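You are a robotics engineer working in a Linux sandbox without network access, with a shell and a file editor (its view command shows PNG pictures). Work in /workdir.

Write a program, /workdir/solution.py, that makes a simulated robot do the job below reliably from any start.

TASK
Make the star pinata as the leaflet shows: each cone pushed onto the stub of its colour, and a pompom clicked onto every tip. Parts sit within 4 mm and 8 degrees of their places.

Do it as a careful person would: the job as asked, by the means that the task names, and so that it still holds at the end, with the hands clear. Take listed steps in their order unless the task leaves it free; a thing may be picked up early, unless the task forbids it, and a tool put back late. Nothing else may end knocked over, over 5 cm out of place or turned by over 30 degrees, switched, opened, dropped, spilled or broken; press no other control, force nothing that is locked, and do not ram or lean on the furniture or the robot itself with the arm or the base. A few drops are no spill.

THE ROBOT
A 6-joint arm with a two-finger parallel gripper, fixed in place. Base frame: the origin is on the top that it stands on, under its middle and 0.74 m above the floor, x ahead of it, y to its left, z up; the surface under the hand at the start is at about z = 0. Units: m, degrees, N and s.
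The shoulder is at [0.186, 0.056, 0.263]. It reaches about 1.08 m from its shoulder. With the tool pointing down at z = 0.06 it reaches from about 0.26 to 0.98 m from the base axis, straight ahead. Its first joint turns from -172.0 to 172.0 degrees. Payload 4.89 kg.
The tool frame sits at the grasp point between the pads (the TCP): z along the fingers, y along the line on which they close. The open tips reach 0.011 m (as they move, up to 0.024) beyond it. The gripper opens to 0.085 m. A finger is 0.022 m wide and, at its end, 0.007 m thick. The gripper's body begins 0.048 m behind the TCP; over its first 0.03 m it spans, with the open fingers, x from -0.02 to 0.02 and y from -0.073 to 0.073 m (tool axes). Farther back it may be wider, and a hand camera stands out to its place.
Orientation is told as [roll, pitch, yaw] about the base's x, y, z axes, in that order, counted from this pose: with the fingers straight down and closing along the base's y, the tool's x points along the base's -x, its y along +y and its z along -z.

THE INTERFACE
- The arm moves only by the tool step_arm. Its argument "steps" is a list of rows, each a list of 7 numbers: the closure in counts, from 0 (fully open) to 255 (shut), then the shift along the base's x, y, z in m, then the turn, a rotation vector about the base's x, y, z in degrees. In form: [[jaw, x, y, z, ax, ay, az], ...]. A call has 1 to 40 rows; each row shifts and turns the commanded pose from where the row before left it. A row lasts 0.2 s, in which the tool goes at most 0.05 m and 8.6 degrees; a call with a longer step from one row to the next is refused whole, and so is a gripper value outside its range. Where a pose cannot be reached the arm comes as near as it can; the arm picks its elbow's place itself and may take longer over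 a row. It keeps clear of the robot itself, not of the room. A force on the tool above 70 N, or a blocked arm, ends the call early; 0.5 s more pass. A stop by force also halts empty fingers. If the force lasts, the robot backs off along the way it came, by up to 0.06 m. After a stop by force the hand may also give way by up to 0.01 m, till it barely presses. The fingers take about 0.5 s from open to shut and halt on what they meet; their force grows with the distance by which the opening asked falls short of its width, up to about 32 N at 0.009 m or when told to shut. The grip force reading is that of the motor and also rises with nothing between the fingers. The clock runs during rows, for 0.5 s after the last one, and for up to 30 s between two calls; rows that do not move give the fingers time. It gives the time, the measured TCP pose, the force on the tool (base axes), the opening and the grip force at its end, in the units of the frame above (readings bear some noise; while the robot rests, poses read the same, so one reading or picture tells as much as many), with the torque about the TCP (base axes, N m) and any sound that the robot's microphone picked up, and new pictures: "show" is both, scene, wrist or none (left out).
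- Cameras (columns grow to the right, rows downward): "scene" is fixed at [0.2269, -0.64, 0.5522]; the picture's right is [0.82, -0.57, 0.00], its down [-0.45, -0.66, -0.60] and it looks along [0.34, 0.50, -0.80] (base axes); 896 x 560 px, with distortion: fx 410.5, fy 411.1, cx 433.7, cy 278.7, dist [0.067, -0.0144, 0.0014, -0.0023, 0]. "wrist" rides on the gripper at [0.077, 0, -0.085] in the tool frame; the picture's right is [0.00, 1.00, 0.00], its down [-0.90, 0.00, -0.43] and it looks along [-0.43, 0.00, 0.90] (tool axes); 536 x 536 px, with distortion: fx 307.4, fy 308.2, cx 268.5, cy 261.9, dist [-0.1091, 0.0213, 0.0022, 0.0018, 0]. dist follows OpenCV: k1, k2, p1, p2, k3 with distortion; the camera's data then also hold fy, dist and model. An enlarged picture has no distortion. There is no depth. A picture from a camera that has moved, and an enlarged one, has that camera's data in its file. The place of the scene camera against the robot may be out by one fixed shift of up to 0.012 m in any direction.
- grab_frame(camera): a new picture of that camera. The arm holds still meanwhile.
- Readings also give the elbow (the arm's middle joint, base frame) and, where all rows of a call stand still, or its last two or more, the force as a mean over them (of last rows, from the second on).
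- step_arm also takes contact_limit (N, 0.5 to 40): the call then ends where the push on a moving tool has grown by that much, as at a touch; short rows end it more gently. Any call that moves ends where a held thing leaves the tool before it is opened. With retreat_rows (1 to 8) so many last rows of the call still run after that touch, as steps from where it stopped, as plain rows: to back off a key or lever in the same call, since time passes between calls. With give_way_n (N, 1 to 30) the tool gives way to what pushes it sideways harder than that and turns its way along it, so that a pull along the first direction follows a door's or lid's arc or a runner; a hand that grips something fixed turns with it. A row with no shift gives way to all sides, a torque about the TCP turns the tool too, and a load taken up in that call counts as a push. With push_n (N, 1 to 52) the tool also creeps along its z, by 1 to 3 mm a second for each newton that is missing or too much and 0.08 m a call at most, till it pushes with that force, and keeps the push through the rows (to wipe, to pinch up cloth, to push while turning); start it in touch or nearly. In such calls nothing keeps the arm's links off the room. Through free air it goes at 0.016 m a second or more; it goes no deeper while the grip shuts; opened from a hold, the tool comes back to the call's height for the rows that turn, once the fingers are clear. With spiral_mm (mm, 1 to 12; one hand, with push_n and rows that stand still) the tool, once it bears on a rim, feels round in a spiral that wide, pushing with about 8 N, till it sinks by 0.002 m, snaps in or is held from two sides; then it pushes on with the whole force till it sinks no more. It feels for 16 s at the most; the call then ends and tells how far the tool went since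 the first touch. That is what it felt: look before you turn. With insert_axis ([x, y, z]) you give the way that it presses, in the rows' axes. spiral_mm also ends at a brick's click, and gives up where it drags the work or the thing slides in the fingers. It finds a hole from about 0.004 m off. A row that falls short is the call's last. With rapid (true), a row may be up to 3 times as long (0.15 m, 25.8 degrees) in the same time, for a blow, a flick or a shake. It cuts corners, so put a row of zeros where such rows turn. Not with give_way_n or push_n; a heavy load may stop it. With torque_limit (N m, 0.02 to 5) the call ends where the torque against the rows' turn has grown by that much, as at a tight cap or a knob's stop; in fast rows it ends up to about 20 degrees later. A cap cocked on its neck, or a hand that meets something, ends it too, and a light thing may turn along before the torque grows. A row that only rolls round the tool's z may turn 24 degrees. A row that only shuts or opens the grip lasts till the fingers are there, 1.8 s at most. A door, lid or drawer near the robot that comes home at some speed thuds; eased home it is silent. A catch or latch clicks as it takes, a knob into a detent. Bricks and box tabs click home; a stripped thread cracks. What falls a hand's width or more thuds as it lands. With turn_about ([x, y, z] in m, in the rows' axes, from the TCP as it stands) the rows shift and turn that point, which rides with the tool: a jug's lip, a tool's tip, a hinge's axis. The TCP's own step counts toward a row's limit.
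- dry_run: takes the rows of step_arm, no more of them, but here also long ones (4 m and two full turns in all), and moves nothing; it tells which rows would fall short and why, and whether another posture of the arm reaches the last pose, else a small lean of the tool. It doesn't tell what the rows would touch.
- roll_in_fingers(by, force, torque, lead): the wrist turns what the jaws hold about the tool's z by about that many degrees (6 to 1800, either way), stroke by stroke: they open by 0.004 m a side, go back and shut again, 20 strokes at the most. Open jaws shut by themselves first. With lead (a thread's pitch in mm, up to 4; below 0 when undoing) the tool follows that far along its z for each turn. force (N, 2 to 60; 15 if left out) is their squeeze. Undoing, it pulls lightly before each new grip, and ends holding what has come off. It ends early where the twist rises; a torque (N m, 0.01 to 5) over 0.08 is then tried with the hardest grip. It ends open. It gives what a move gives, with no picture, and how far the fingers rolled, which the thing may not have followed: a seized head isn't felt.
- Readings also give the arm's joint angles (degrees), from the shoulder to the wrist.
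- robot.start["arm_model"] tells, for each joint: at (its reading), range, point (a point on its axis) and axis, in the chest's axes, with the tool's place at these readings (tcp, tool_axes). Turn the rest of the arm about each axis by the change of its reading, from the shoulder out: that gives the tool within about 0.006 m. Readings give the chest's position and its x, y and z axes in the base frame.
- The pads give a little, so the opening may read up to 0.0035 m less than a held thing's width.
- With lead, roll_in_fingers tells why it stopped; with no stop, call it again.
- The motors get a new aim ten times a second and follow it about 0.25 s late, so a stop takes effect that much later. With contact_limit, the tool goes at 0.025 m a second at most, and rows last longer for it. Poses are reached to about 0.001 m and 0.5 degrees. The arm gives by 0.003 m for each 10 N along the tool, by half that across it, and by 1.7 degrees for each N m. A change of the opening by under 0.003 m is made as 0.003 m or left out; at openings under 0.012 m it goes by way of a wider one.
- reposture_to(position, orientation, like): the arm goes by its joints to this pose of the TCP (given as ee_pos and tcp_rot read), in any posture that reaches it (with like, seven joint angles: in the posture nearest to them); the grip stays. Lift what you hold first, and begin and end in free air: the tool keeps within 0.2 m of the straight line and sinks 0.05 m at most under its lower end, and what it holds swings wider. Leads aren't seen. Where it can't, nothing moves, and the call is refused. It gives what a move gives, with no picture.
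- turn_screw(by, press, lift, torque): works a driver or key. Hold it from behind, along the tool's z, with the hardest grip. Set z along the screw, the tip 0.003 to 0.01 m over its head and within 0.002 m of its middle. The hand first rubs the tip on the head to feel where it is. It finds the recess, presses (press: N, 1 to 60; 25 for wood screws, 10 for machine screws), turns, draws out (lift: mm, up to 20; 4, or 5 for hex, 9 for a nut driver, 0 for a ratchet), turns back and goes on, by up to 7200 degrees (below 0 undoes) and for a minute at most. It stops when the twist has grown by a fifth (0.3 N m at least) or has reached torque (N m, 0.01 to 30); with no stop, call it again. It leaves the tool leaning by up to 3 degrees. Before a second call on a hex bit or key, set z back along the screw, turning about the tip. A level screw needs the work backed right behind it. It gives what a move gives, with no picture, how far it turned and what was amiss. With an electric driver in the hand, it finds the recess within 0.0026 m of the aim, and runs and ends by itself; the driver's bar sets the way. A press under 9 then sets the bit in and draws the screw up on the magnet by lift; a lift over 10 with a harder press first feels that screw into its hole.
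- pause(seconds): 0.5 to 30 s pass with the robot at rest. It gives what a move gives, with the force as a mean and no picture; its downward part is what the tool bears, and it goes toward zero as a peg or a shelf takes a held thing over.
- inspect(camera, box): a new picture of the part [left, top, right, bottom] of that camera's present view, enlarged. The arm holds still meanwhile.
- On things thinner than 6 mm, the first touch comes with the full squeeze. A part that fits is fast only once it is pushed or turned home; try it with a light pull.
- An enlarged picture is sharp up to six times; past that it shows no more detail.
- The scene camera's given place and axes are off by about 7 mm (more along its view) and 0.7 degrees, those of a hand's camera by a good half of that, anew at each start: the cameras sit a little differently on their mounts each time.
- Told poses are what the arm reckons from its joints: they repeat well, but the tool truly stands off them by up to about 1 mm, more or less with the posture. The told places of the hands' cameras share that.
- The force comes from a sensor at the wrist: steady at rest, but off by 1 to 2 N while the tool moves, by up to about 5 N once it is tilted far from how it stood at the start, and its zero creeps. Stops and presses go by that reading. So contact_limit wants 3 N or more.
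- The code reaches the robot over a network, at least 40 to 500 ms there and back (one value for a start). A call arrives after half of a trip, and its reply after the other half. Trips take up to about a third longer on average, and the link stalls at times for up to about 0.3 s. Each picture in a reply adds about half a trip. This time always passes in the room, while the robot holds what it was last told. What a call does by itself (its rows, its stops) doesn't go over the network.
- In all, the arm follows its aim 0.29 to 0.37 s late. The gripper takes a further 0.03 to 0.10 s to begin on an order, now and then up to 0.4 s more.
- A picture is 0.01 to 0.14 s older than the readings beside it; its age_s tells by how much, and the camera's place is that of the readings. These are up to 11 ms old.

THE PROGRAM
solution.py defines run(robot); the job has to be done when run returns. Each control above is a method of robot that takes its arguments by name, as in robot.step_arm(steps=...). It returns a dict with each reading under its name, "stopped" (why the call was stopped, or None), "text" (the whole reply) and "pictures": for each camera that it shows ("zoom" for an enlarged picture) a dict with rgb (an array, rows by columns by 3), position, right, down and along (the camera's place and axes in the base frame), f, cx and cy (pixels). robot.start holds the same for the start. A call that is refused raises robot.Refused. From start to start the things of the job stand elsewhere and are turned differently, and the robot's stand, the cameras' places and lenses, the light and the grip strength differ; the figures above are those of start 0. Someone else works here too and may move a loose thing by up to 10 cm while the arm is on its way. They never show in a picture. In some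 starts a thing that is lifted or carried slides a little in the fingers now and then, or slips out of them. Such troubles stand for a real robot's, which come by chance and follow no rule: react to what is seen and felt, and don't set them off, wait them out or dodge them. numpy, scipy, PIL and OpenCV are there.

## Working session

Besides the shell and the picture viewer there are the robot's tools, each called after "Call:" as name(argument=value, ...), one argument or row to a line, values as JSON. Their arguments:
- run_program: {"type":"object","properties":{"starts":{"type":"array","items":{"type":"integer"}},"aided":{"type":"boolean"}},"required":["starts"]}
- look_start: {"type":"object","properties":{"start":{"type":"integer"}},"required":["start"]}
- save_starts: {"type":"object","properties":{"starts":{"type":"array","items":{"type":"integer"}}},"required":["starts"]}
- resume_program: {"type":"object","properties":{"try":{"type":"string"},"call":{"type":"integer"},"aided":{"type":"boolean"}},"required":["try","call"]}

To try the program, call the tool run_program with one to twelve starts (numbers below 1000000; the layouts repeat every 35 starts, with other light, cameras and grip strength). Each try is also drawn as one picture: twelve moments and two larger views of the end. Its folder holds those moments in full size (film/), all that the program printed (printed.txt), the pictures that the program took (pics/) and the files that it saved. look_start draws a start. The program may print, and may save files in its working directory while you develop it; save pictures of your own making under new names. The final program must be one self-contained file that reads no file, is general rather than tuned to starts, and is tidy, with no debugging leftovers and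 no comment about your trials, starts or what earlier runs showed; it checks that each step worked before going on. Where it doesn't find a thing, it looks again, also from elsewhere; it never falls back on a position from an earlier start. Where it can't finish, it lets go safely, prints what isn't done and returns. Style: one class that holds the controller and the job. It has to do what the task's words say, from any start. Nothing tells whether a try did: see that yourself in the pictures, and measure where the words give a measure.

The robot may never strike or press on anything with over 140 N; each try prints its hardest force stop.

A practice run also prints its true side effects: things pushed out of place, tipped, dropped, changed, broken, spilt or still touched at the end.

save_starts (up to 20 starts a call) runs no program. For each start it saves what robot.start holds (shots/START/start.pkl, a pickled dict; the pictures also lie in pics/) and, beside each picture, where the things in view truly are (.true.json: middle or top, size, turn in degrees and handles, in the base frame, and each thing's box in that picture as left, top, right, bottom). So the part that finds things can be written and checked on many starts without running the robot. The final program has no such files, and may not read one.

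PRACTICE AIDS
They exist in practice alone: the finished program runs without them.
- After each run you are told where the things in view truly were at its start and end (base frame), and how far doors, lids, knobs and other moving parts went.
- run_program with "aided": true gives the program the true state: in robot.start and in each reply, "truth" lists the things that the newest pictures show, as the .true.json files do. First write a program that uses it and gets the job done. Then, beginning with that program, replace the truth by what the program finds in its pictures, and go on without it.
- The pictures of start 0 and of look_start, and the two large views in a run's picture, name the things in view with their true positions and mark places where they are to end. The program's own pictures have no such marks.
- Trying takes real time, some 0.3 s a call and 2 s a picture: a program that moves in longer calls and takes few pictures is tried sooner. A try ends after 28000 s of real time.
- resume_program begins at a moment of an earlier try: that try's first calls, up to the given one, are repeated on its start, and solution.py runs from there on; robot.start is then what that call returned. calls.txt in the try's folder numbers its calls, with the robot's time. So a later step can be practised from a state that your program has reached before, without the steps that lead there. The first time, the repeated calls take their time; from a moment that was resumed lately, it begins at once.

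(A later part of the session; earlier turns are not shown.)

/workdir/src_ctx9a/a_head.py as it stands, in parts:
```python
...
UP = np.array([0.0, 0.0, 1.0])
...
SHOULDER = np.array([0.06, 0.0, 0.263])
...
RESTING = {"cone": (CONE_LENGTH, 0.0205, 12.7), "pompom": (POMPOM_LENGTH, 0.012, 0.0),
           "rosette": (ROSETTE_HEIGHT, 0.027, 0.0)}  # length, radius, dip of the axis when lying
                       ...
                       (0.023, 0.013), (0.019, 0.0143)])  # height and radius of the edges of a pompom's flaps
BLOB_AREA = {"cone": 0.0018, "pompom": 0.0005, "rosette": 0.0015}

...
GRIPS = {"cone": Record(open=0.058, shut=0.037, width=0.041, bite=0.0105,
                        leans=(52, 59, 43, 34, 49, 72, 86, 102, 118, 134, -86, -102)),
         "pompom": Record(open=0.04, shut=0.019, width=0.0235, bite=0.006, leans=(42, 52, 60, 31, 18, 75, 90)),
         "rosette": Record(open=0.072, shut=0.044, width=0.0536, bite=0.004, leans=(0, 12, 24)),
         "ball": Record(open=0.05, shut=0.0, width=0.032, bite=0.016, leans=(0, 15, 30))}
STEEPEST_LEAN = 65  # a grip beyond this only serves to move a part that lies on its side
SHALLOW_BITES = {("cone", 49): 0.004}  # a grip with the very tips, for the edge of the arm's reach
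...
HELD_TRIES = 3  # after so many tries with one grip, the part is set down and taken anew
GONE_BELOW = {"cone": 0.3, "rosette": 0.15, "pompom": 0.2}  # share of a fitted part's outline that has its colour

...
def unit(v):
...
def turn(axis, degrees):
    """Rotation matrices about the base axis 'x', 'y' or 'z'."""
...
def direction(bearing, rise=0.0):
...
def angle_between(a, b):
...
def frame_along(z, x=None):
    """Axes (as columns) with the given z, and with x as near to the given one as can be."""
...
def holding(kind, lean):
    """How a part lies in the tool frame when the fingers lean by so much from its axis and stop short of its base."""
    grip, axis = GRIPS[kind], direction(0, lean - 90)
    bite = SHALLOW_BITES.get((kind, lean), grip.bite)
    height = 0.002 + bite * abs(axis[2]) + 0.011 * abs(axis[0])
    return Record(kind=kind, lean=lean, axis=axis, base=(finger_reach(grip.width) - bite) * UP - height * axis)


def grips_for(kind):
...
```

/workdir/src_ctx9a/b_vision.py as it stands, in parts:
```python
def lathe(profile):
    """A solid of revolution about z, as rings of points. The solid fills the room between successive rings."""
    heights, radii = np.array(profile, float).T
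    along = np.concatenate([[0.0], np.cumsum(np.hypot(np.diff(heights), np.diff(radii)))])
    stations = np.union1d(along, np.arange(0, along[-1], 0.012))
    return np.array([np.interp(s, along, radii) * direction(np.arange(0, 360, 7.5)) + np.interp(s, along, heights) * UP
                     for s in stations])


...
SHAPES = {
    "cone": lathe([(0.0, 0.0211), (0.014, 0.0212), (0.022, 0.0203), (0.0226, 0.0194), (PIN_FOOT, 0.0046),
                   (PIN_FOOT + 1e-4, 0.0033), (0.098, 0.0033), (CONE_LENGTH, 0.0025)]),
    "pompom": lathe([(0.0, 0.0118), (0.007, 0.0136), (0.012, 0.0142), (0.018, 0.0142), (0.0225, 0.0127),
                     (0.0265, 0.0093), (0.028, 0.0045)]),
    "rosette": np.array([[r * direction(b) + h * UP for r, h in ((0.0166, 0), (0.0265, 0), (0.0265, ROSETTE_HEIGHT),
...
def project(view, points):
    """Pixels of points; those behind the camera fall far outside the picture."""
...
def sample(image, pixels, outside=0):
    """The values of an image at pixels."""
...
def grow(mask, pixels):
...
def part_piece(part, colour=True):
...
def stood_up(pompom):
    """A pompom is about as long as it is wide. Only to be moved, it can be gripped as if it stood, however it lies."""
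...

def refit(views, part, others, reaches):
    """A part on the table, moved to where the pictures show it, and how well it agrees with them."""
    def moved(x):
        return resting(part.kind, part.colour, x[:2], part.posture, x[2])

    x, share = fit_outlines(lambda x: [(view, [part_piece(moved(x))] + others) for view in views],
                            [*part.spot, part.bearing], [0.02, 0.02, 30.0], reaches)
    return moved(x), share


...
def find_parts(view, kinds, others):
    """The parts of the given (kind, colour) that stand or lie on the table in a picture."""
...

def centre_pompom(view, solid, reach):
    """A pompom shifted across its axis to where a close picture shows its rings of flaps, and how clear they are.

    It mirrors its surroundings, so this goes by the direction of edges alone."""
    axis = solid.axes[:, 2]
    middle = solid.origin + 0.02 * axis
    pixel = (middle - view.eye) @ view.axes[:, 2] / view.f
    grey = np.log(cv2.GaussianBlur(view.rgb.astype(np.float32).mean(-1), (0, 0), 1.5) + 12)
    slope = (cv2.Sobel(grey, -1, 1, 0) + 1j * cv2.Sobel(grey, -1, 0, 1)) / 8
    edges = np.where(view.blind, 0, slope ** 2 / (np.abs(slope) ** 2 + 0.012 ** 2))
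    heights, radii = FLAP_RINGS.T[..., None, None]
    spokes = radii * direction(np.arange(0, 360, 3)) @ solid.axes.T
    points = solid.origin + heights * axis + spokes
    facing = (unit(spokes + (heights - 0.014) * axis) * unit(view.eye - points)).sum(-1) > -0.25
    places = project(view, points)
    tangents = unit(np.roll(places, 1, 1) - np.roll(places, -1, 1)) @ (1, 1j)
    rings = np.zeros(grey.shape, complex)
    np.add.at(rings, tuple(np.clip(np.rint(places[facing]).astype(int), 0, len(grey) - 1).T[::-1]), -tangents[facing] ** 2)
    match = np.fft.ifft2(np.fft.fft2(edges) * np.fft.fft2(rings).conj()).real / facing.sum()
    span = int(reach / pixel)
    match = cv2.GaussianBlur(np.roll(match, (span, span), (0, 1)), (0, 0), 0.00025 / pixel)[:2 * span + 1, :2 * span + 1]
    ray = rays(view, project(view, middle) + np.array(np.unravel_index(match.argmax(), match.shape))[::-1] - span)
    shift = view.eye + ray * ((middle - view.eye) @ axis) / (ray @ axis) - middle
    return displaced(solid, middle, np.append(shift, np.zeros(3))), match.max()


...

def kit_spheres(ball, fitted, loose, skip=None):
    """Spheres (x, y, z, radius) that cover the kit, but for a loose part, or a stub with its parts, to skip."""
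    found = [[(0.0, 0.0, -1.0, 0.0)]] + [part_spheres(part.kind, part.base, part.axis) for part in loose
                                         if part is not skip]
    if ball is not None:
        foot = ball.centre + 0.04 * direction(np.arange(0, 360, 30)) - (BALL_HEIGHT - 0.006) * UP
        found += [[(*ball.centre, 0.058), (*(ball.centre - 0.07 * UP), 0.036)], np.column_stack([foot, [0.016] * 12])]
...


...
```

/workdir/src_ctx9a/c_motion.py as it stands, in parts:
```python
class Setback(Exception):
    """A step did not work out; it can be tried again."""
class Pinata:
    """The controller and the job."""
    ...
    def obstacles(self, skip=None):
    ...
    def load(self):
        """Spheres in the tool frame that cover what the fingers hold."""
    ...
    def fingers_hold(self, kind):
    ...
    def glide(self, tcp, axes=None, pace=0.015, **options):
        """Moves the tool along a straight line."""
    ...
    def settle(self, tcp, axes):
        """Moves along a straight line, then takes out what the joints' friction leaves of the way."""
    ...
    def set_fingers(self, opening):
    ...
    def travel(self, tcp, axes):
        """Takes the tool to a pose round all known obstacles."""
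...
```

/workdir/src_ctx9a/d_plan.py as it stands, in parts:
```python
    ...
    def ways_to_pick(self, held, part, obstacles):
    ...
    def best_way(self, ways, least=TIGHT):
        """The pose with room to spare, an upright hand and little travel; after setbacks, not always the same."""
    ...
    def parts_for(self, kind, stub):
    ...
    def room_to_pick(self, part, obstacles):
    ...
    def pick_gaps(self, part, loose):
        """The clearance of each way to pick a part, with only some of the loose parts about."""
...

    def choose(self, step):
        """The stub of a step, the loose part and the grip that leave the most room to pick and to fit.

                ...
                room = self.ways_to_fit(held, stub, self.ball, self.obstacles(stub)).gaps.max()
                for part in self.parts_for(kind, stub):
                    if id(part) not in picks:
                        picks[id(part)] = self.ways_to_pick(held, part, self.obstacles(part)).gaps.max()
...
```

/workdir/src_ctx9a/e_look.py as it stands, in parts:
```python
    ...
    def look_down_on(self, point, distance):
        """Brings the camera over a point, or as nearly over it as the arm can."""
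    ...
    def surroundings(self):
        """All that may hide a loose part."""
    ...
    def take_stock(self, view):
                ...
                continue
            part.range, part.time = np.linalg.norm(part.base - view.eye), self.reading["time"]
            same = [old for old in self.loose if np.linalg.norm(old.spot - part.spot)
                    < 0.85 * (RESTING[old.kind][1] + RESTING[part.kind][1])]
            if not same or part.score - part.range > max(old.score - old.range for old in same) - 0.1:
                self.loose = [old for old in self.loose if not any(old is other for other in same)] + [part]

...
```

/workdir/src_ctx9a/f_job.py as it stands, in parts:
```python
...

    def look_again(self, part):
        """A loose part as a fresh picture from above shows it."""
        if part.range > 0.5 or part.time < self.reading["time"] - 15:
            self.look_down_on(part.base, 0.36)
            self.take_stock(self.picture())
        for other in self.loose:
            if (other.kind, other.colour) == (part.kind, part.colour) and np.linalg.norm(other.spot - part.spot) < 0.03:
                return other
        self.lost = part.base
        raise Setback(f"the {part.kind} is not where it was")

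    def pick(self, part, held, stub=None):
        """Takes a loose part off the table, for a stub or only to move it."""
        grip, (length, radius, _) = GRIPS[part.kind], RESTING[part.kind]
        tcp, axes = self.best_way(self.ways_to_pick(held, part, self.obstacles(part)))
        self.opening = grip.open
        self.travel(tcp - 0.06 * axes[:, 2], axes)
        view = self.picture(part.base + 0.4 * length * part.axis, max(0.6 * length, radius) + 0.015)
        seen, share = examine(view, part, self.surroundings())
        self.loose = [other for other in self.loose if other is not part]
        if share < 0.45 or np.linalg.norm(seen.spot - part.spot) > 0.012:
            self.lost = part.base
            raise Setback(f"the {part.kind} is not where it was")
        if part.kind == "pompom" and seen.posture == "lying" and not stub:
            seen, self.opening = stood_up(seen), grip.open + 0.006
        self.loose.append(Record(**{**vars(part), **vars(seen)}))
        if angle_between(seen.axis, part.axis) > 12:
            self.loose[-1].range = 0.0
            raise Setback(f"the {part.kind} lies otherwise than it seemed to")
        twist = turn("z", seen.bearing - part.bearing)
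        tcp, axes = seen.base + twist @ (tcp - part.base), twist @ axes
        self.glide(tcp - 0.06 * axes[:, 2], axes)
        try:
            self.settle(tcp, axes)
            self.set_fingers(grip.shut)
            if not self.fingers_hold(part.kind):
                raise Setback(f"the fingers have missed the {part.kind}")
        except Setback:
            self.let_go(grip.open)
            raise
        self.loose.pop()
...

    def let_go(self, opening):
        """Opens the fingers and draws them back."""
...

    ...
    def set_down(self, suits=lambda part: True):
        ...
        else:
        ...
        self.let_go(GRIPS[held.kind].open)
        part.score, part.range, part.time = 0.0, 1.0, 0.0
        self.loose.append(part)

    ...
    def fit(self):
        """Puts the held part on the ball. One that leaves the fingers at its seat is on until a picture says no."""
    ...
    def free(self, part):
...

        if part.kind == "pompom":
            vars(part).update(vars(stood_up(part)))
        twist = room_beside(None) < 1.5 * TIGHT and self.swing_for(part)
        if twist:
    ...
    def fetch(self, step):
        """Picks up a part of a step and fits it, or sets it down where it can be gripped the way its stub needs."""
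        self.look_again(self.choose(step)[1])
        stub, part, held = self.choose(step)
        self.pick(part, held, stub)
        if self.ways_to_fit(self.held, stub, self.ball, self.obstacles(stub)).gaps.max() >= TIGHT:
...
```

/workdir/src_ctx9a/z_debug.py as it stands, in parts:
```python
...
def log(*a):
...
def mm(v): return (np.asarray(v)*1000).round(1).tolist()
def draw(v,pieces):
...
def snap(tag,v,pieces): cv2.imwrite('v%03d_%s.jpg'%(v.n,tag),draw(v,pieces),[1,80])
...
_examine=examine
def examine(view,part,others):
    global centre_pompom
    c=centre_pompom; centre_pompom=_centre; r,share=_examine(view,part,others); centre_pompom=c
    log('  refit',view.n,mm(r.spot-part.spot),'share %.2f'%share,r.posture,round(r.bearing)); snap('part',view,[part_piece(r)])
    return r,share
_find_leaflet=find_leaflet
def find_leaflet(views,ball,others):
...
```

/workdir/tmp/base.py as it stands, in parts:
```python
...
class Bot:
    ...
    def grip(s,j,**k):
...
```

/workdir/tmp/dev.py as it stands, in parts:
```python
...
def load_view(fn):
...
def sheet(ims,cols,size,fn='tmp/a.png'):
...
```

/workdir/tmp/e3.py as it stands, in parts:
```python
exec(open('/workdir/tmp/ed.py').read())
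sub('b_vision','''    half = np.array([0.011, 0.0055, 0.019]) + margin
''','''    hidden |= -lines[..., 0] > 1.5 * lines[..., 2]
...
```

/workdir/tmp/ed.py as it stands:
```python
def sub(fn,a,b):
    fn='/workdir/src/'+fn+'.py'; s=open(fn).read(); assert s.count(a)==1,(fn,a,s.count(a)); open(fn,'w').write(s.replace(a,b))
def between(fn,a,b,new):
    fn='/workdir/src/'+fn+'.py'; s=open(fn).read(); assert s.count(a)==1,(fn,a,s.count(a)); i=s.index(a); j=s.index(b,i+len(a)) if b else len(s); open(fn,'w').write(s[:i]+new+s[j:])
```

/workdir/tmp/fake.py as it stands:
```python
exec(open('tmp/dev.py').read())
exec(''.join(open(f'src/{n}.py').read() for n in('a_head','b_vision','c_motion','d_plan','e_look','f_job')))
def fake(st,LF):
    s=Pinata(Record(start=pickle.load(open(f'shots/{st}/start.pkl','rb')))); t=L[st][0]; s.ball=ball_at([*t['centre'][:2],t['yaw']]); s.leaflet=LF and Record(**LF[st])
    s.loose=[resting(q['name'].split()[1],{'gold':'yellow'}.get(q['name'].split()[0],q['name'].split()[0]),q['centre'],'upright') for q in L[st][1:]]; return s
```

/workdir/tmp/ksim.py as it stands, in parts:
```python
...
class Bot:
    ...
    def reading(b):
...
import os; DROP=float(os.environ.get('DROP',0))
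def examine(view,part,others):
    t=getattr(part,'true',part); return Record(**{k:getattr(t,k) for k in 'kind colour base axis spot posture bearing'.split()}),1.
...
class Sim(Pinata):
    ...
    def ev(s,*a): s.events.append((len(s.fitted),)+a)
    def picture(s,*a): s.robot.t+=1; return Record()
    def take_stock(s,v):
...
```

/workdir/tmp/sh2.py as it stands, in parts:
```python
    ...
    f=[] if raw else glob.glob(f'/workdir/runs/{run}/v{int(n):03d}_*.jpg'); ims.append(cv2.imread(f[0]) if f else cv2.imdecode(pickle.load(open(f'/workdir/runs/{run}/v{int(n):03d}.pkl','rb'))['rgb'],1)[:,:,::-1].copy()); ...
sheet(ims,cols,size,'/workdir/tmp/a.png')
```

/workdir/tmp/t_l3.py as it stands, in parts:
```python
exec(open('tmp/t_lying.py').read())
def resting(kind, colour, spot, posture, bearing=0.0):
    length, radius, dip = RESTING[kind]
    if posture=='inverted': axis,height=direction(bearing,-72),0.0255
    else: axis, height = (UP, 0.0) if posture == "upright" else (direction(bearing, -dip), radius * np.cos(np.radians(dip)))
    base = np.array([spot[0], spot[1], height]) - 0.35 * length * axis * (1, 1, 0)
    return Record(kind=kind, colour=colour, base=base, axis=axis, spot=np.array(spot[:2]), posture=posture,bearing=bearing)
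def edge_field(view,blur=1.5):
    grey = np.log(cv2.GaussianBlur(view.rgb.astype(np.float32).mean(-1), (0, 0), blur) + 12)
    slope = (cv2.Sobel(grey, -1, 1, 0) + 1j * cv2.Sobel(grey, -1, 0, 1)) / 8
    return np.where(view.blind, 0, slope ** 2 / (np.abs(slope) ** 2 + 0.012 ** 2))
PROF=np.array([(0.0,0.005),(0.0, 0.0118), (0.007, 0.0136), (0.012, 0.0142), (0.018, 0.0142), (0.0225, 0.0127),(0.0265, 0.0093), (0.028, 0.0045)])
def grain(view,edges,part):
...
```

```bash
cd /workdir && python - <<'E'
exec(open('/workdir/tmp/ed.py').read())
sub('a_head','''BLOB_AREA =''','''POMPOM_PROFILE = [(0.0, 0.0118), (0.007, 0.0136), (0.012, 0.0142), (0.018, 0.0142), (0.0225, 0.0127), (0.0265, 0.0093),
                  (0.028, 0.0045)]
FLAP_ROWS, POMPOM_DOME = (0.0, 0.0083, 0.0132, 0.0183), 0.0225  # where its rows of flaps end, and its dome begins
BLOB_AREA =''')
sub('a_head','leans=(42, 52, 60, 31, 18, 75, 90))','leans=(42, 52, 60, 31, 18, 75, 90, 120, 135))')
sub('a_head','''    height = 0.002 + bite * abs(axis[2]) + 0.011 * abs(axis[0])
''','''    height = 0.009 if kind == "pompom" and lean > 90 else 0.002 + bite * abs(axis[2]) + 0.011 * abs(axis[0])
''')
sub('a_head','only serves to move a part that lies on its side','only serves to move a part that has fallen over')
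sub('b_vision','def lathe(profile):','def lathe(profile, spacing=0.012):')
sub('b_vision','np.arange(0, along[-1], 0.012))','np.arange(0, along[-1], spacing))')
sub('b_vision','''lathe([(0.0, 0.0118), (0.007, 0.0136), (0.012, 0.0142), (0.018, 0.0142), (0.0225, 0.0127),
                     (0.0265, 0.0093), (0.028, 0.0045)]),''','''lathe(POMPOM_PROFILE),
    "pompom skin": lathe([(0.0, 0.005)] + POMPOM_PROFILE, 0.0005),''')
between('b_vision','def resting(','def refit(views','''def resting(kind, colour, spot, posture, bearing=0.0):
    """A part on the table with its middle above a spot. Only a pompom comes to rest 'inverted', on its dome."""
    length, radius, dip = RESTING[kind]
    axis, height = {"upright": (UP, 0.0), "lying": (direction(bearing, -dip), radius * np.cos(np.radians(dip))),
                    "inverted": (direction(bearing, -72.0), 0.0255)}[posture]
    base = np.array([spot[0], spot[1], height]) - 0.35 * length * axis * (1, 1, 0)
    return Record(kind=kind, colour=colour, base=base, axis=axis, spot=np.array(spot[:2]), posture=posture,
                  bearing=bearing)


''')
sub('b_vision','''def centre_pompom(view''','''def edges_in(view, blur):
    """The edges of a picture, as complex numbers of size 0 to 1 whose angle is twice that of the edge's normal."""
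    grey = np.log(cv2.GaussianBlur(view.rgb.astype(np.float32).mean(-1), (0, 0), blur) + 12)
    slope = (cv2.Sobel(grey, -1, 1, 0) + 1j * cv2.Sobel(grey, -1, 0, 1)) / 8
    return np.where(view.blind, 0, slope ** 2 / (np.abs(slope) ** 2 + 0.012 ** 2))


def centre_pompom(view''')
sub('b_vision','''    grey = np.log(cv2.GaussianBlur(view.rgb.astype(np.float32).mean(-1), (0, 0), 1.5) + 12)
    slope = (cv2.Sobel(grey, -1, 1, 0) + 1j * cv2.Sobel(grey, -1, 0, 1)) / 8
    edges = np.where(view.blind, 0, slope ** 2 / (np.abs(slope) ** 2 + 0.012 ** 2))
''','''    edges = edges_in(view, 1.5)
''')
sub('b_vision','rings = np.zeros(grey.shape, complex)','rings = np.zeros_like(edges)')
sub('b_vision','0, len(grey) - 1)','0, len(edges) - 1)')
between('b_vision','def examine(','def kit_spheres','''def examine(view, pompom, others):
    """A loose pompom as a close picture from above shows it. Its outline alone hardly tells how it lies;
    the grain of its flaps and its smooth underside do."""
    edges, skin = edges_in(view, 1.0), SHAPES["pompom skin"]
    heights = skin[..., 2]
    ringed = (np.abs(heights[..., None] - FLAP_ROWS).min(-1) < 0.0008) | (heights > POMPOM_DOME)

    def grain(part):
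        places = project(view, part.base + skin @ frame_along(part.axis).T)
        points, seen = places @ (1, 1j), sample(edges, places)
        tangents = np.roll(points, -1, 1) - np.roll(points, 1, 1)
        agreement = np.where(ringed, -1, 1) * (seen * tangents.conj() / tangents).real
        return np.average(np.where(heights > 0, agreement, 0.5 - np.abs(seen)),
                          weights=np.maximum((np.gradient(points, axis=0).conj() * tangents).imag, 1e-9))

    poses = ([("upright", 0.0)] + [("lying", bearing) for bearing in range(0, 360, 45)]
             + [("inverted", bearing) for bearing in range(0, 360, 90)])
    fits = [refit([view], resting("pompom", pompom.colour, pompom.spot, *pose), others, CLOSE_UP) for pose in poses]
    return max(fits, key=lambda fit: fit[1] + 2 * grain(fit[0]))[0]


''')
sub('a_head','''GONE_BELOW =''','''CLOSE_UP = (0.008, 0.004, 0.002, 0.0015)  # how far off an outline is sought in a close picture, round by round
GONE_BELOW =''')
between('f_job','    def look_again(','    def let_go(','''    def look_again(self, part):
        """A loose part as fresh pictures from above show it."""
        self.look_down_on(part.base, 0.36)
        self.take_stock(self.picture())
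        for other in self.loose:
            if (other.kind, other.colour) == (part.kind, part.colour) and np.linalg.norm(other.spot - part.spot) < 0.03:
                if other.kind == "pompom":
                    vars(other).update(vars(examine(self.picture(other.base, 0.03), other, self.surroundings())))
                return other
        self.lost = part.base
        raise Setback(f"the {part.kind} is not where it was")

    def pick(self, part, held, stub=None):
        """Takes a loose part off the table, for a stub or only to move it."""
        grip, (length, radius, _) = GRIPS[part.kind], RESTING[part.kind]
        tcp, axes = self.best_way(self.ways_to_pick(held, part, self.obstacles(part)))
        self.opening = grip.open
        self.travel(tcp - 0.06 * axes[:, 2], axes)
        view = self.picture(part.base + 0.4 * length * part.axis, max(0.6 * length, radius) + 0.015)
        seen, share = refit([view], part, self.surroundings(), CLOSE_UP)
        others = [other for other in self.loose if other is not part]
        if share < 0.45 or np.linalg.norm(seen.spot - part.spot) > 0.012 or angle_between(seen.axis, part.axis) > 12:
            self.loose, self.lost = others, part.base
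            raise Setback(f"the {part.kind} is not where it was")
        twist = turn("z", seen.bearing - part.bearing if part.posture == "lying" else 0.0)
        tcp, axes = seen.base + twist @ (tcp - part.base), twist @ axes
        self.glide(tcp - 0.06 * axes[:, 2], axes)
        try:
            self.settle(tcp, axes)
            self.set_fingers(grip.shut)
            if not self.fingers_hold(part.kind):
                raise Setback(f"the fingers have missed the {part.kind}")
        except Setback:
            self.let_go(grip.open)
            raise
        self.loose = others
        self.held = Record(kind=part.kind, colour=part.colour, lean=held.lean, stub=stub, tries=0,
                           axis=unit(self.axes.T @ seen.axis * (1, 0, 1)),
                           base=self.axes.T @ (seen.base - self.tcp) * (1, 0, 1))
        self.glide(self.aim[0] + 0.02 * UP)

''')
sub('f_job','''        if part.kind == "pompom":
            vars(part).update(vars(stood_up(part)))
''','')
sub('f_job','''        self.look_again(self.choose(step)[1])
        stub, part, held = self.choose(step)
''','''        stub, part, held = self.choose(step, self.look_again(self.choose(step)[1]))
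''')
sub('f_job','part.score, part.range, part.time = 0.0, 1.0, 0.0','part.score, part.range = 0.0, 1.0')
sub('d_plan','def choose(self, step):','def choose(self, step, only=None):')
sub('d_plan','''                for part in self.parts_for(kind, stub):
                    if id(part)''','''                for part in (part for part in self.parts_for(kind, stub) if only is None or part is only):
                    if id(part)''')
sub('e_look','''            part.range, part.time = np.linalg.norm(part.base - view.eye), self.reading["time"]
''','''            part.range = np.linalg.norm(part.base - view.eye)
''')
sub('e_look','''            if not same or part.score''','''            if any(old.kind == "pompom" and old.posture != "upright" and np.linalg.norm(old.spot - part.spot) < 0.01
                   for old in same):
                continue  # how it lies was learnt from closer up
            if not same or part.score''')
sub('z_debug','''    global centre_pompom
    c=centre_pompom; centre_pompom=_centre; r,share=_examine(view,part,others); centre_pompom=c
    log('  refit',view.n,mm(r.spot-part.spot),'share %.2f'%share,r.posture,round(r.bearing)); snap('part',view,[part_piece(r)])
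    return r,share
''','''    global QUIET
    QUIET=True; r=_examine(view,part,others); QUIET=False
    log('  examine',view.n,mm(r.spot),r.posture,round(r.bearing)); snap('part',view,[part_piece(r)])
    return r
_refit=refit; QUIET=False
def refit(views,part,others,reaches):
    r,share=_refit(views,part,others,reaches)
    if reaches is CLOSE_UP and not QUIET: log('  refit',views[0].n,mm(r.spot-part.spot),'share %.2f'%share,r.posture,round(r.bearing)); snap('part',views[0],[part_piece(r)])
    return r,share
''')
E
grep -n "\.time\b" src/*.py tmp/ksim.py | cut -c1-140; cat tmp/ksim.py
```

```text
src/z_debug.py:124:    t=time.process_time(); open('t0.txt','w').write(str(time.time()))
tmp/ksim.py:39:        for p in s.loose: p.score,p.range,p.time=.9,.6,0
tmp/ksim.py:44:            if np.linalg.norm(p.spot-s.tcp[:2])<.25: p.range,p.time=.4,s.reading['time']
tmp/ksim.py:71:        p.score,p.range,p.time=.9,.6,0; p.true=Record(**vars(p)); s.ev('drop',h.kind,round(1e3*np.linalg.norm(spot-s.ball.cen
# kinematic simulation with faked vision: finds planning dead ends
import sys,time,pickle,traceback
exec(open('/workdir/tmp/fake.py').read())
LF=pickle.load(open('/workdir/tmp/leaflets2.pkl','rb'))
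class Bot:
    def __init__(b,st):
        b.start=pickle.load(open(f'/workdir/shots/{st}/start.pkl','rb')); b.tcp=np.array(b.start['ee_pos'],float)
        b.axes=Rotation.from_euler('xyz',b.start['tcp_rot'],degrees=True).as_matrix()@TOOL_DOWN; b.t=0; b.w=.0853; b.grip=None; b.calls=0; b.bad=0
        b.q=np.delete(np.array(b.start['joint angles'],float),2)
    def reading(b):
        q=joint_angles(b.tcp,b.axes)
        if np.isnan(q).any(): b.bad+=1; b.sim.ev('NAN POSE',[f.name for f in traceback.extract_stack()[-7:-2]])
        else: b.q=q
        held=b.grip and b.w<GRIPS[b.grip].width
        return {'time':b.t,'ee_pos':b.tcp.copy(),'tcp_rot':Rotation.from_matrix(b.axes@TOOL_DOWN).as_euler('xyz',degrees=True),'gripper_width':GRIPS[b.grip].width if held else b.w,'grip_force':8. if held else 0.,'joint angles':np.insert(b.q,2,0),'wrist_force':[0,0,0],'stopped':None,'text':''}
    def step_arm(b,steps,**k):
        b.calls+=1
        for r in steps:
            b.w=FULL_OPENING*(1-r[0]/255); b.tcp=b.tcp+r[1:4]; b.axes=Rotation.from_rotvec(r[4:],degrees=True).as_matrix()@b.axes; b.t+=.2
        b.t+=.5; return b.reading()
    def pause(b,seconds): b.t+=seconds; return b.reading()
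import os; DROP=float(os.environ.get('DROP',0))
def examine(view,part,others):
    t=getattr(part,'true',part); return Record(**{k:getattr(t,k) for k in 'kind colour base axis spot posture bearing'.split()}),1.
def refit_ball(views,ball,*a): return ball,1.
class Sim(Pinata):
    def __init__(s,st,seed,kick=0.):
        b=Bot(st); super().__init__(b); b.sim=s; s.st=st; s.events=[]; s.rng=np.random.default_rng(100*seed+st); s.kick=kick; s.slow=0
        t=L[st][0]; s.ball=ball_at([*t['centre'][:2],t['yaw']]); s.leaflet=Record(**LF[st]); s.calibrated=True
        s.loose=[resting(q['name'].split()[1],{'gold':'yellow'}.get(q['name'].split()[0],q['name'].split()[0]),q['centre'],'upright') for q in L[st][1:]]
        corners = s.leaflet.foot + [(-0.2, 0, 0), (0.2, 0, 0), (0, 0.15, 0)] @ turn("z", s.leaflet.bearing).T
        s.ground = [point[:2] for point in (*corners, *(s.ball.centre + 0.053 * direction(range(0, 360, 30))))]
        for part in s.loose: s.ground += [part.spot + step[:2] for step in 0.02 * direction(range(0, 360, 90))]
        for k,c in s.missing():
            for _ in range(999):
                p=s.rng.choice(s.free_spots(s.ball.centre,.04))
                if np.linalg.norm((p-s.ball.centre)[:2])>.13 and min(np.linalg.norm(p[:2]-q.spot) for q in s.loose)>.08: break
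            s.loose.append(resting(k,c,p,'upright'))
        for p in s.loose: p.score,p.range,p.time=.9,.6,0
    def ev(s,*a): s.events.append((len(s.fitted),)+a)
    def picture(s,*a): s.robot.t+=1; return Record()
    def take_stock(s,v):
        for p in s.loose:
            if np.linalg.norm(p.spot-s.tcp[:2])<.25: p.range,p.time=.4,s.reading['time']
    def survey(s,*a): return []
    def look_at_ball(s):
        if s.rng.random()<s.kick: s.disturb()
        s.look_down_on(s.ball.centre,0.52 if s.fitted else 0.44)
    def disturb(s):
        for _ in range(50):
            g=Record(centre=s.ball.centre+s.rng.uniform(.03,.1)*direction(s.rng.uniform(0,360)),bearing=s.ball.bearing+s.rng.uniform(-15,15))
            if not s.barring(g,[s.leaflet]+s.loose) and s.inland([g.centre])[0]>.03: s.ev('kick',*(1e3*(g.centre-s.ball.centre)[:2]).astype(int).tolist()); s.ball=g; return
    def check_star(s,v): pass
    def stands_proud(s,v,stub): return False
    def measure_held(s): pass
    def pick(s,part,held,stub=None):
        s.robot.grip=part.kind; s.ev('pick',part.kind,held.lean); super().pick(part,held,stub)
    def swing_leaflet(s,l,t):
        s.ev('SWING',t); g=swung_back(l,s.swung,t); s.robot.grip=None; super().swing_leaflet(l,t); s.leaflet=g
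    def measure_seat(s,stub,tcp,axes):
        seat=seat_of(s.ball,s.held.kind,stub)
        for place in s.sight_poses(tcp,axes,seat): s.travel(place,axes)
        if s.rng.random()<DROP: s.drop()
        return seat
    def drop(s):
        h=s.held; s.held=None; s.robot.grip=None
        for _ in range(200):
            spot=s.tcp[:2]+s.rng.normal(0,.07,2); p=resting(h.kind,h.colour,spot,'lying' if h.kind!='rosette' else 'upright',s.rng.uniform(0,360))
            S=part_spheres(p.kind,p.base,p.axis); O=kit_spheres(s.ball,set(),s.loose)
            if s.inland([spot])[0]>0 and (leaflet_distance(s.leaflet,S[:,:3])-S[:,3]).min()>0 and (np.linalg.norm(S[:,None,:3]-O[:,:3],axis=-1)-O[:,3]-S[:,3:]).min()>-.003: break
        p.score,p.range,p.time=.9,.6,0; p.true=Record(**vars(p)); s.ev('drop',h.kind,round(1e3*np.linalg.norm(spot-s.ball.centre[:2])))
        if h.kind=='pompom': vars(p).update(vars(stood_up(p)))
        s.loose.append(p); raise Setback('not clicked')
    def push_on(s,seat,axes,limit):
        s.settle(seat.end-seat.depth*seat.axis-axes@s.held.base,axes); return True
    def set_down(s,*a): s.ev('DOWN',s.held.kind,s.held.stub); super().set_down(*a)
    def press(s,stub,f): super().press(stub,f); s.sounds='snap'
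    def tap(s,stub):
        super().tap(stub); ax=stub_end(s.ball,stub)[1]*(1,1,0)
        g=Record(centre=s.ball.centre-s.rng.uniform(.005,.02)*ax,bearing=s.ball.bearing+s.rng.normal(0,1.5)); s.ball=g
        if s.rng.random()<.8: s.sounds='snap'
    def shift_ball(s,g,w):
        s.robot.grip='ball' if s.top_is_bare() else None; s.ev('SHIFT' if s.top_is_bare() else 'TURN',round(1e3*np.linalg.norm(g.centre-s.ball.centre)),round(g.bearing-s.ball.bearing)); super().shift_ball(g,w)
    def make_room(s):
        t=time.process_time()
        try: return super().make_room()
        finally: s.slow=max(s.slow,time.process_time()-t)
_sb=Setback.__init__; CUR=[None]
def sbinit(e,*a):
    _sb(e,*a)
    if 'not clicked' not in a[0] and 'otherwise' not in a[0]: CUR[0].ev('SB',a[0],[f.name for f in traceback.extract_stack()[-4:-1]])
Setback.__init__=sbinit
def one(st,seed,kick):
    s=Sim(st,seed,kick); CUR[0]=s; t=time.process_time()
    try: s.make()
    except Exception: traceback.print_exc()
    ev=[e for e in s.events if e[1]!='pick']
    print(st,seed,'OK ' if not s.steps_left() else 'FAIL','cpu %.0f slow %.0f t %.0f'%(time.process_time()-t,s.slow,s.robot.t),list(dict.fromkeys(map(str,ev)))[:11] if not s.steps_left() else s.events[-30:],len(ev),flush=True); return s
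if __name__=='__main__':
    kick=float(sys.argv[1]); seed=int(sys.argv[2])
    for st in map(int,sys.argv[3:]): one(st,seed,kick)
```

```bash
cd /workdir && python - <<'E'
s=open('tmp/ksim.py').read()
s=s.replace("""    t=getattr(part,'true',part); return Record(**{k:getattr(t,k) for k in 'kind colour base axis spot posture bearing'.split()}),1.
""","""    t=getattr(part,'true',part); return Record(**{k:getattr(t,k) for k in 'kind colour base axis spot posture bearing'.split()})
def refit(views,part,*a): return part,1.
""")
s=s.replace("""'lying' if h.kind!='rosette' else 'upright',s.rng""","""'upright' if h.kind=='rosette' else 'inverted' if h.kind=='pompom' and s.rng.random()<.25 else 'lying',s.rng""")
s=s.replace("vars(p).update(vars(stood_up(p)))","vars(p).update(vars(resting(p.kind,p.colour,p.spot,'upright')))")
s=s.replace("s.ev('drop',h.kind,","s.ev('drop',h.kind,p.posture[:3],")
open('tmp/ksim.py','w').write(s)
E
export OMP_NUM_THREADS=1 OPENBLAS_NUM_THREADS=1
cat > tmp/st.py <<'E'
exec(open('/workdir/tmp/fake.py').read())
def state(run,k=-1):
    f=sorted(glob.glob(f'/workdir/runs/{run}/s[0-9]*.pkl'))[k] if k<0 else f'/workdir/runs/{run}/s{k:04d}.pkl'; d=pickle.load(open(f,'rb'))
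    s=Pinata(Record(start=pickle.load(open('/workdir/shots/0/start.pkl','rb')))); vars(s).update(d); return s
def plot(s,fn='/workdir/tmp/a.png',W=700):
    im=np.full((W,W,3),255,np.uint8); P=lambda p:tuple(int(x) for x in (W/2-(p[1]-s.ball.centre[1])*W/1.2,W/2-(p[0]-s.ball.centre[0])*W/1.2))
    for x,y,z,r in s.obstacles()[1:]: cv2.circle(im,P((x,y)),int(r*W/1.2),(0,0,0) if z<.06 else (200,0,0),1)
    A=turn('z',s.leaflet.bearing); cv2.polylines(im,[np.array([P(s.leaflet.foot+A@q) for q in[(-.21,0,0),(.21,0,0),(.21,.19,0),(-.21,.19,0)]])],True,(0,0,255))
    cv2.circle(im,P(SHOULDER),int(.1*W/1.2),(0,150,0),2); cv2.polylines(im,[np.array([P(q) for q in cv2.convexHull(np.array(s.ground,'f4'))[:,0]])],True,(0,200,200))
    for p in s.loose: cv2.putText(im,p.colour[:3]+p.posture[0],P(p.spot),0,.45,(0,0,200))
    return im
E
python - <<'E'
exec(open('tmp/st.py').read())
s=state('046_start16'); ims=[plot(s)]
p=[p for p in s.loose if p.colour=='green'][0]; print(vars(p),s.fitted)
print('free',s.room_to_pick(p,kit_spheres(None,set(),[])),'ball',s.room_to_pick(p,kit_spheres(s.ball,s.fitted,[])),'all',s.room_to_pick(p,s.obstacles(p)))
print([ (h.lean,round(s.ways_to_pick(h,p,s.obstacles(p)).gaps.max(),4)) for h in grips_for('cone')])
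print([ (h.lean,round(s.ways_to_pick(h,p,kit_spheres(s.ball,s.fitted,[])).gaps.max(),4)) for h in grips_for('cone')])
for o in s.loose:
    if np.linalg.norm(o.spot-p.spot)<.2 and o is not p: print(o.colour,o.spot,s.pick_gaps(p,[o]).max(),s.room_to_pick(o,s.obstacles(o)))
import re
L5=open('runs/046_start5/log.txt').read().split('\n'); i=[k for k,l in enumerate(L5) if 'no pompom can' in l][0]; print('\n'.join(l[:170] for l in L5[i-12:i+8]))
n=int([l for l in L5[:i] if '---- call' in l][-1].split()[3]); s=state('046_start5',n); ims.append(plot(s))
sheet(ims,2,600)
E
```

```text
{'kind': 'cone', 'colour': 'green', 'base': array([ 0.5771, -0.2525,  0.02  ]), 'axis': array([ 0.4878,  0.8448, -0.2198]), 'spot': array([ 0.594 , -0.2233]), 'posture': 'lying', 'bearing': np.float64(59.999586206674124), 'score': np.float64(0.8341255643581225), 'range': np.float64(0.4060471780545364), 'time': 506.5} {('cone', 'red'), ('cone', 'purple')}
free 0.014 ball 0.014 all -0.0043169259564664
[(52, np.float64(-0.0085)), (59, np.float64(-0.0064)), (43, np.float64(-0.03)), (34, np.float64(-0.0453)), (49, np.float64(-0.0106)), (72, np.float64(-0.0061)), (86, np.float64(-0.005)), (102, np.float64(-0.0043)), (118, np.float64(-0.0055)), (134, np.float64(-0.0064)), (-86, np.float64(-0.005)), (-102, np.float64(-0.0043))]
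[(52, np.float64(-0.0081)), (59, np.float64(0.009)), (43, np.float64(-0.03)), (34, np.float64(-0.0453)), (49, np.float64(-0.0106)), (72, np.float64(0.04)), (86, np.float64(0.0545)), (102, np.float64(0.0462)), (118, np.float64(0.0327)), (134, np.float64(0.0113)), (-86, np.float64(0.0545)), (-102, np.float64(0.039))]
white [ 0.5643 -0.2164] -0.0043169259564664 0.0038643981167310586
blue [ 0.6254 -0.337 ] 0.05362751809388343 0.014
pink [ 0.4839 -0.1569] 0.04635955201653788 0.014
white [ 0.7156 -0.2299] 0.05454377356083388 0.014
[1354] look_at_ball -> (156, [504.8, -277.6], 0.8, 1)
[1358] pick ('pompom', 'white', 'upright', [568.0, -107.8], 52, ('blue',))
[1363]   refit 158 [1.3, 0.2] share 0.87 upright 0
[1373] pick -> (0.0239, 19.1)
[1373] fit ('pompom', 'blue')
[1374]   rings 159 [-0.6, 0.1] 0.29
[1374] INJECTED DROP pompom white [0.5074, -0.0635, 0.1683] thud
[1379] SETBACK the pompom has slipped from the fingers ['travel:1070', 'send:1941', 'send:929', 'note:922']
[1379] ---- call 945 fitted 14 clicked 6
[1385] look_at_ball -> (161, [504.8, -277.5], 0.7, 0)
[1385] survey ([('pompom', 'white')], (0.42, array([ 0.5074, -0.0635,  0.1683])))
[1445] survey -> (13, [('pompom', 'white')])
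[1445] SETBACK no pompom can be reached ['advance:1966', 'advance:1881', 'fetch:1846', 'choose:1273']
[1445] ---- call 989 fitted 14 clicked 6
[1452] look_at_ball -> (176, [504.7, -277.3], 0.7, 0)
[1452] survey ([('pompom', 'white')], (0.42, array([ 0.5074, -0.0635,  0.1683])))
[1507] survey -> (12, [('pompom', 'white')])
[1507] SETBACK no pompom can be reached ['advance:1966', 'advance:1881', 'fetch:1846', 'choose:1273']
[1507] ---- call 1030 fitted 14 clicked 6
[1513] look_at_ball -> (190, [504.6, -277.6], 0.7, 0)
```

View /workdir/tmp/a.png

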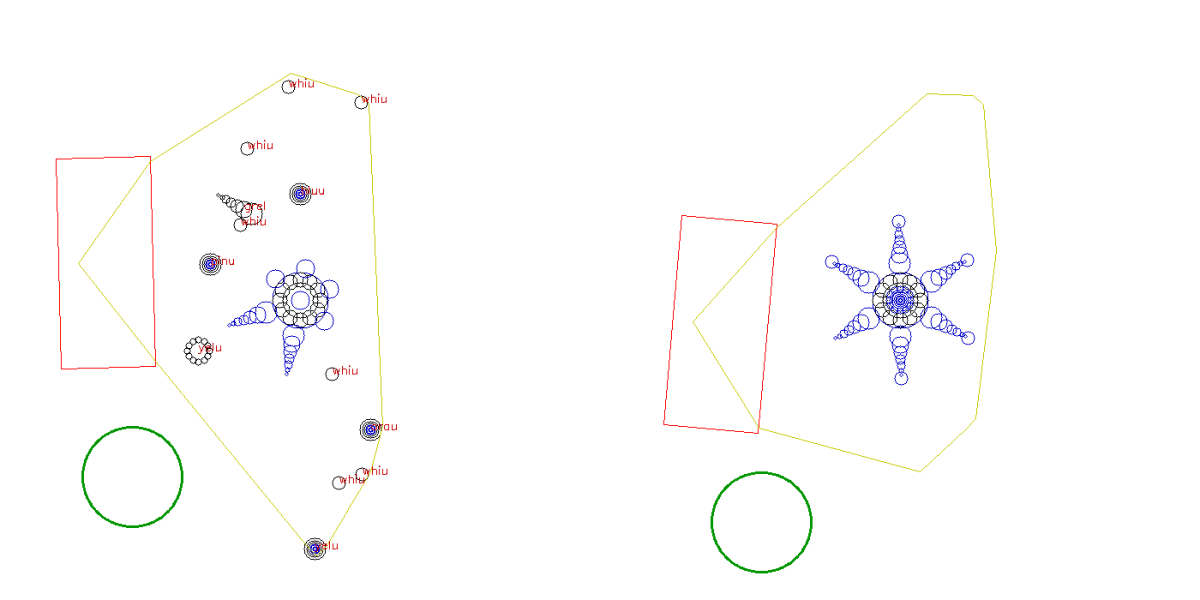

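```bash
cd /workdir && export OMP_NUM_THREADS=1 && cat > tmp/t_l7.py <<'E'
exec(open('tmp/fake.py').read())
from collections import defaultdict
R=defaultdict(list); miss=[]
for run in sorted(glob.glob('runs/04[67]_*')):
    for f in sorted(glob.glob(run+'/v*.pkl')):
        d=pickle.load(open(f,'rb'))
        ts=[t for t in d['truth'] or [] if 'pompom' in t['name'] and 0<t['centre'][2]<0.02 and t.get('tilt',0)>45]
        if d['f']>320 or not ts or not d['state']['leaflet']: continue
        v=load_view(f); s=Pinata.__new__(Pinata); s.ball,s.leaflet,s.fitted=v.s.ball,v.s.leaflet,v.s.fitted
        ts=[t for t in ts if np.linalg.norm(np.array(t['centre'])-v.eye)<0.6 and (lambda p:p.min()>25 and p.max()<510 and not sample(grow(v.blind,12),p))(project(v,np.array(t['centre'])))]
        if not ts: continue
        P=find_parts(v,[('pompom','white')],s.surroundings())
        for t in ts:
            m=[p for p in P if np.linalg.norm(p.spot-t['centre'][:2])<0.015]
            R[run[5:],round(t['centre'][0],1),t['tilt']>120].append(m[0].score if m else 0)
            if not m and len([x for x in miss if x[0]==run])<6:
                c=np.clip(np.rint(project(v,np.array(t['centre']))).astype(int),30,505); im=draw(v,s.surroundings()); mk=im.copy(); mk[v.masks['white']]=(255,0,255)
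                miss.append((run,np.hstack([x[c[1]-30:c[1]+30,c[0]-30:c[0]+30] for x in(im,mk)])))
for k,x in R.items(): x=np.array(x); print(k,len(x),'found %.2f'%(x>0).mean(),np.round(np.sort(x[x>0])[[0,len(x[x>0])//2]],2) if (x>0).any() else '')
sheet([cv2.resize(m[1],None,fx=3,fy=3,interpolation=cv2.INTER_NEAREST) for m in miss],4,360)
E
python tmp/t_l7.py
```

```text
('046_start17', 0.8, False) 23 found 1.00 [0.66 0.77]
('046_start46', 0.1, False) 25 found 0.04 [0.63 0.63]
('046_start5', 0.4, False) 33 found 0.21 [0.76 0.81]
('046_start9', 0.4, False) 37 found 0.59 [0.75 0.84]
('046_start9', 0.3, False) 2 found 1.00 [0.78 0.82]
('047_start12', 0.1, False) 3 found 1.00 [0.74 0.88]
('047_start14', 0.3, False) 1 found 1.00 [0.79 0.79]
('047_start14', 0.5, False) 1 found 1.00 [0.75 0.75]
('047_start15', 0.4, False) 1 found 1.00 [0.9 0.9]
('047_start19', 0.9, False) 1 found 1.00 [0.88 0.88]
('047_start19', 0.8, False) 1 found 1.00 [0.9 0.9]
('047_start19', 0.5, True) 1 found 0.00 
('047_start20', 1.0, False) 5 found 0.60 [0.77 0.88]
('047_start20', 0.4, True) 4 found 0.25 [0.91 0.91]
('047_start20', 0.1, False) 1 found 1.00 [0.69 0.69]
('047_start20', 0.7, False) 1 found 1.00 [0.8 0.8]
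('047_start21', 0.4, False) 1 found 1.00 [0.83 0.83]
('047_start21', 0.2, False) 1 found 1.00 [0.84 0.84]
('047_start21', 0.9, False) 2 found 1.00 [0.69 0.92]
('047_start21', 0.7, False) 1 found 1.00 [0.93 0.93]
('047_start8', 1.0, False) 1 found 1.00 [0.8 0.8]
('047_start8', 0.4, False) 1 found 1.00 [0.96 0.96]
```

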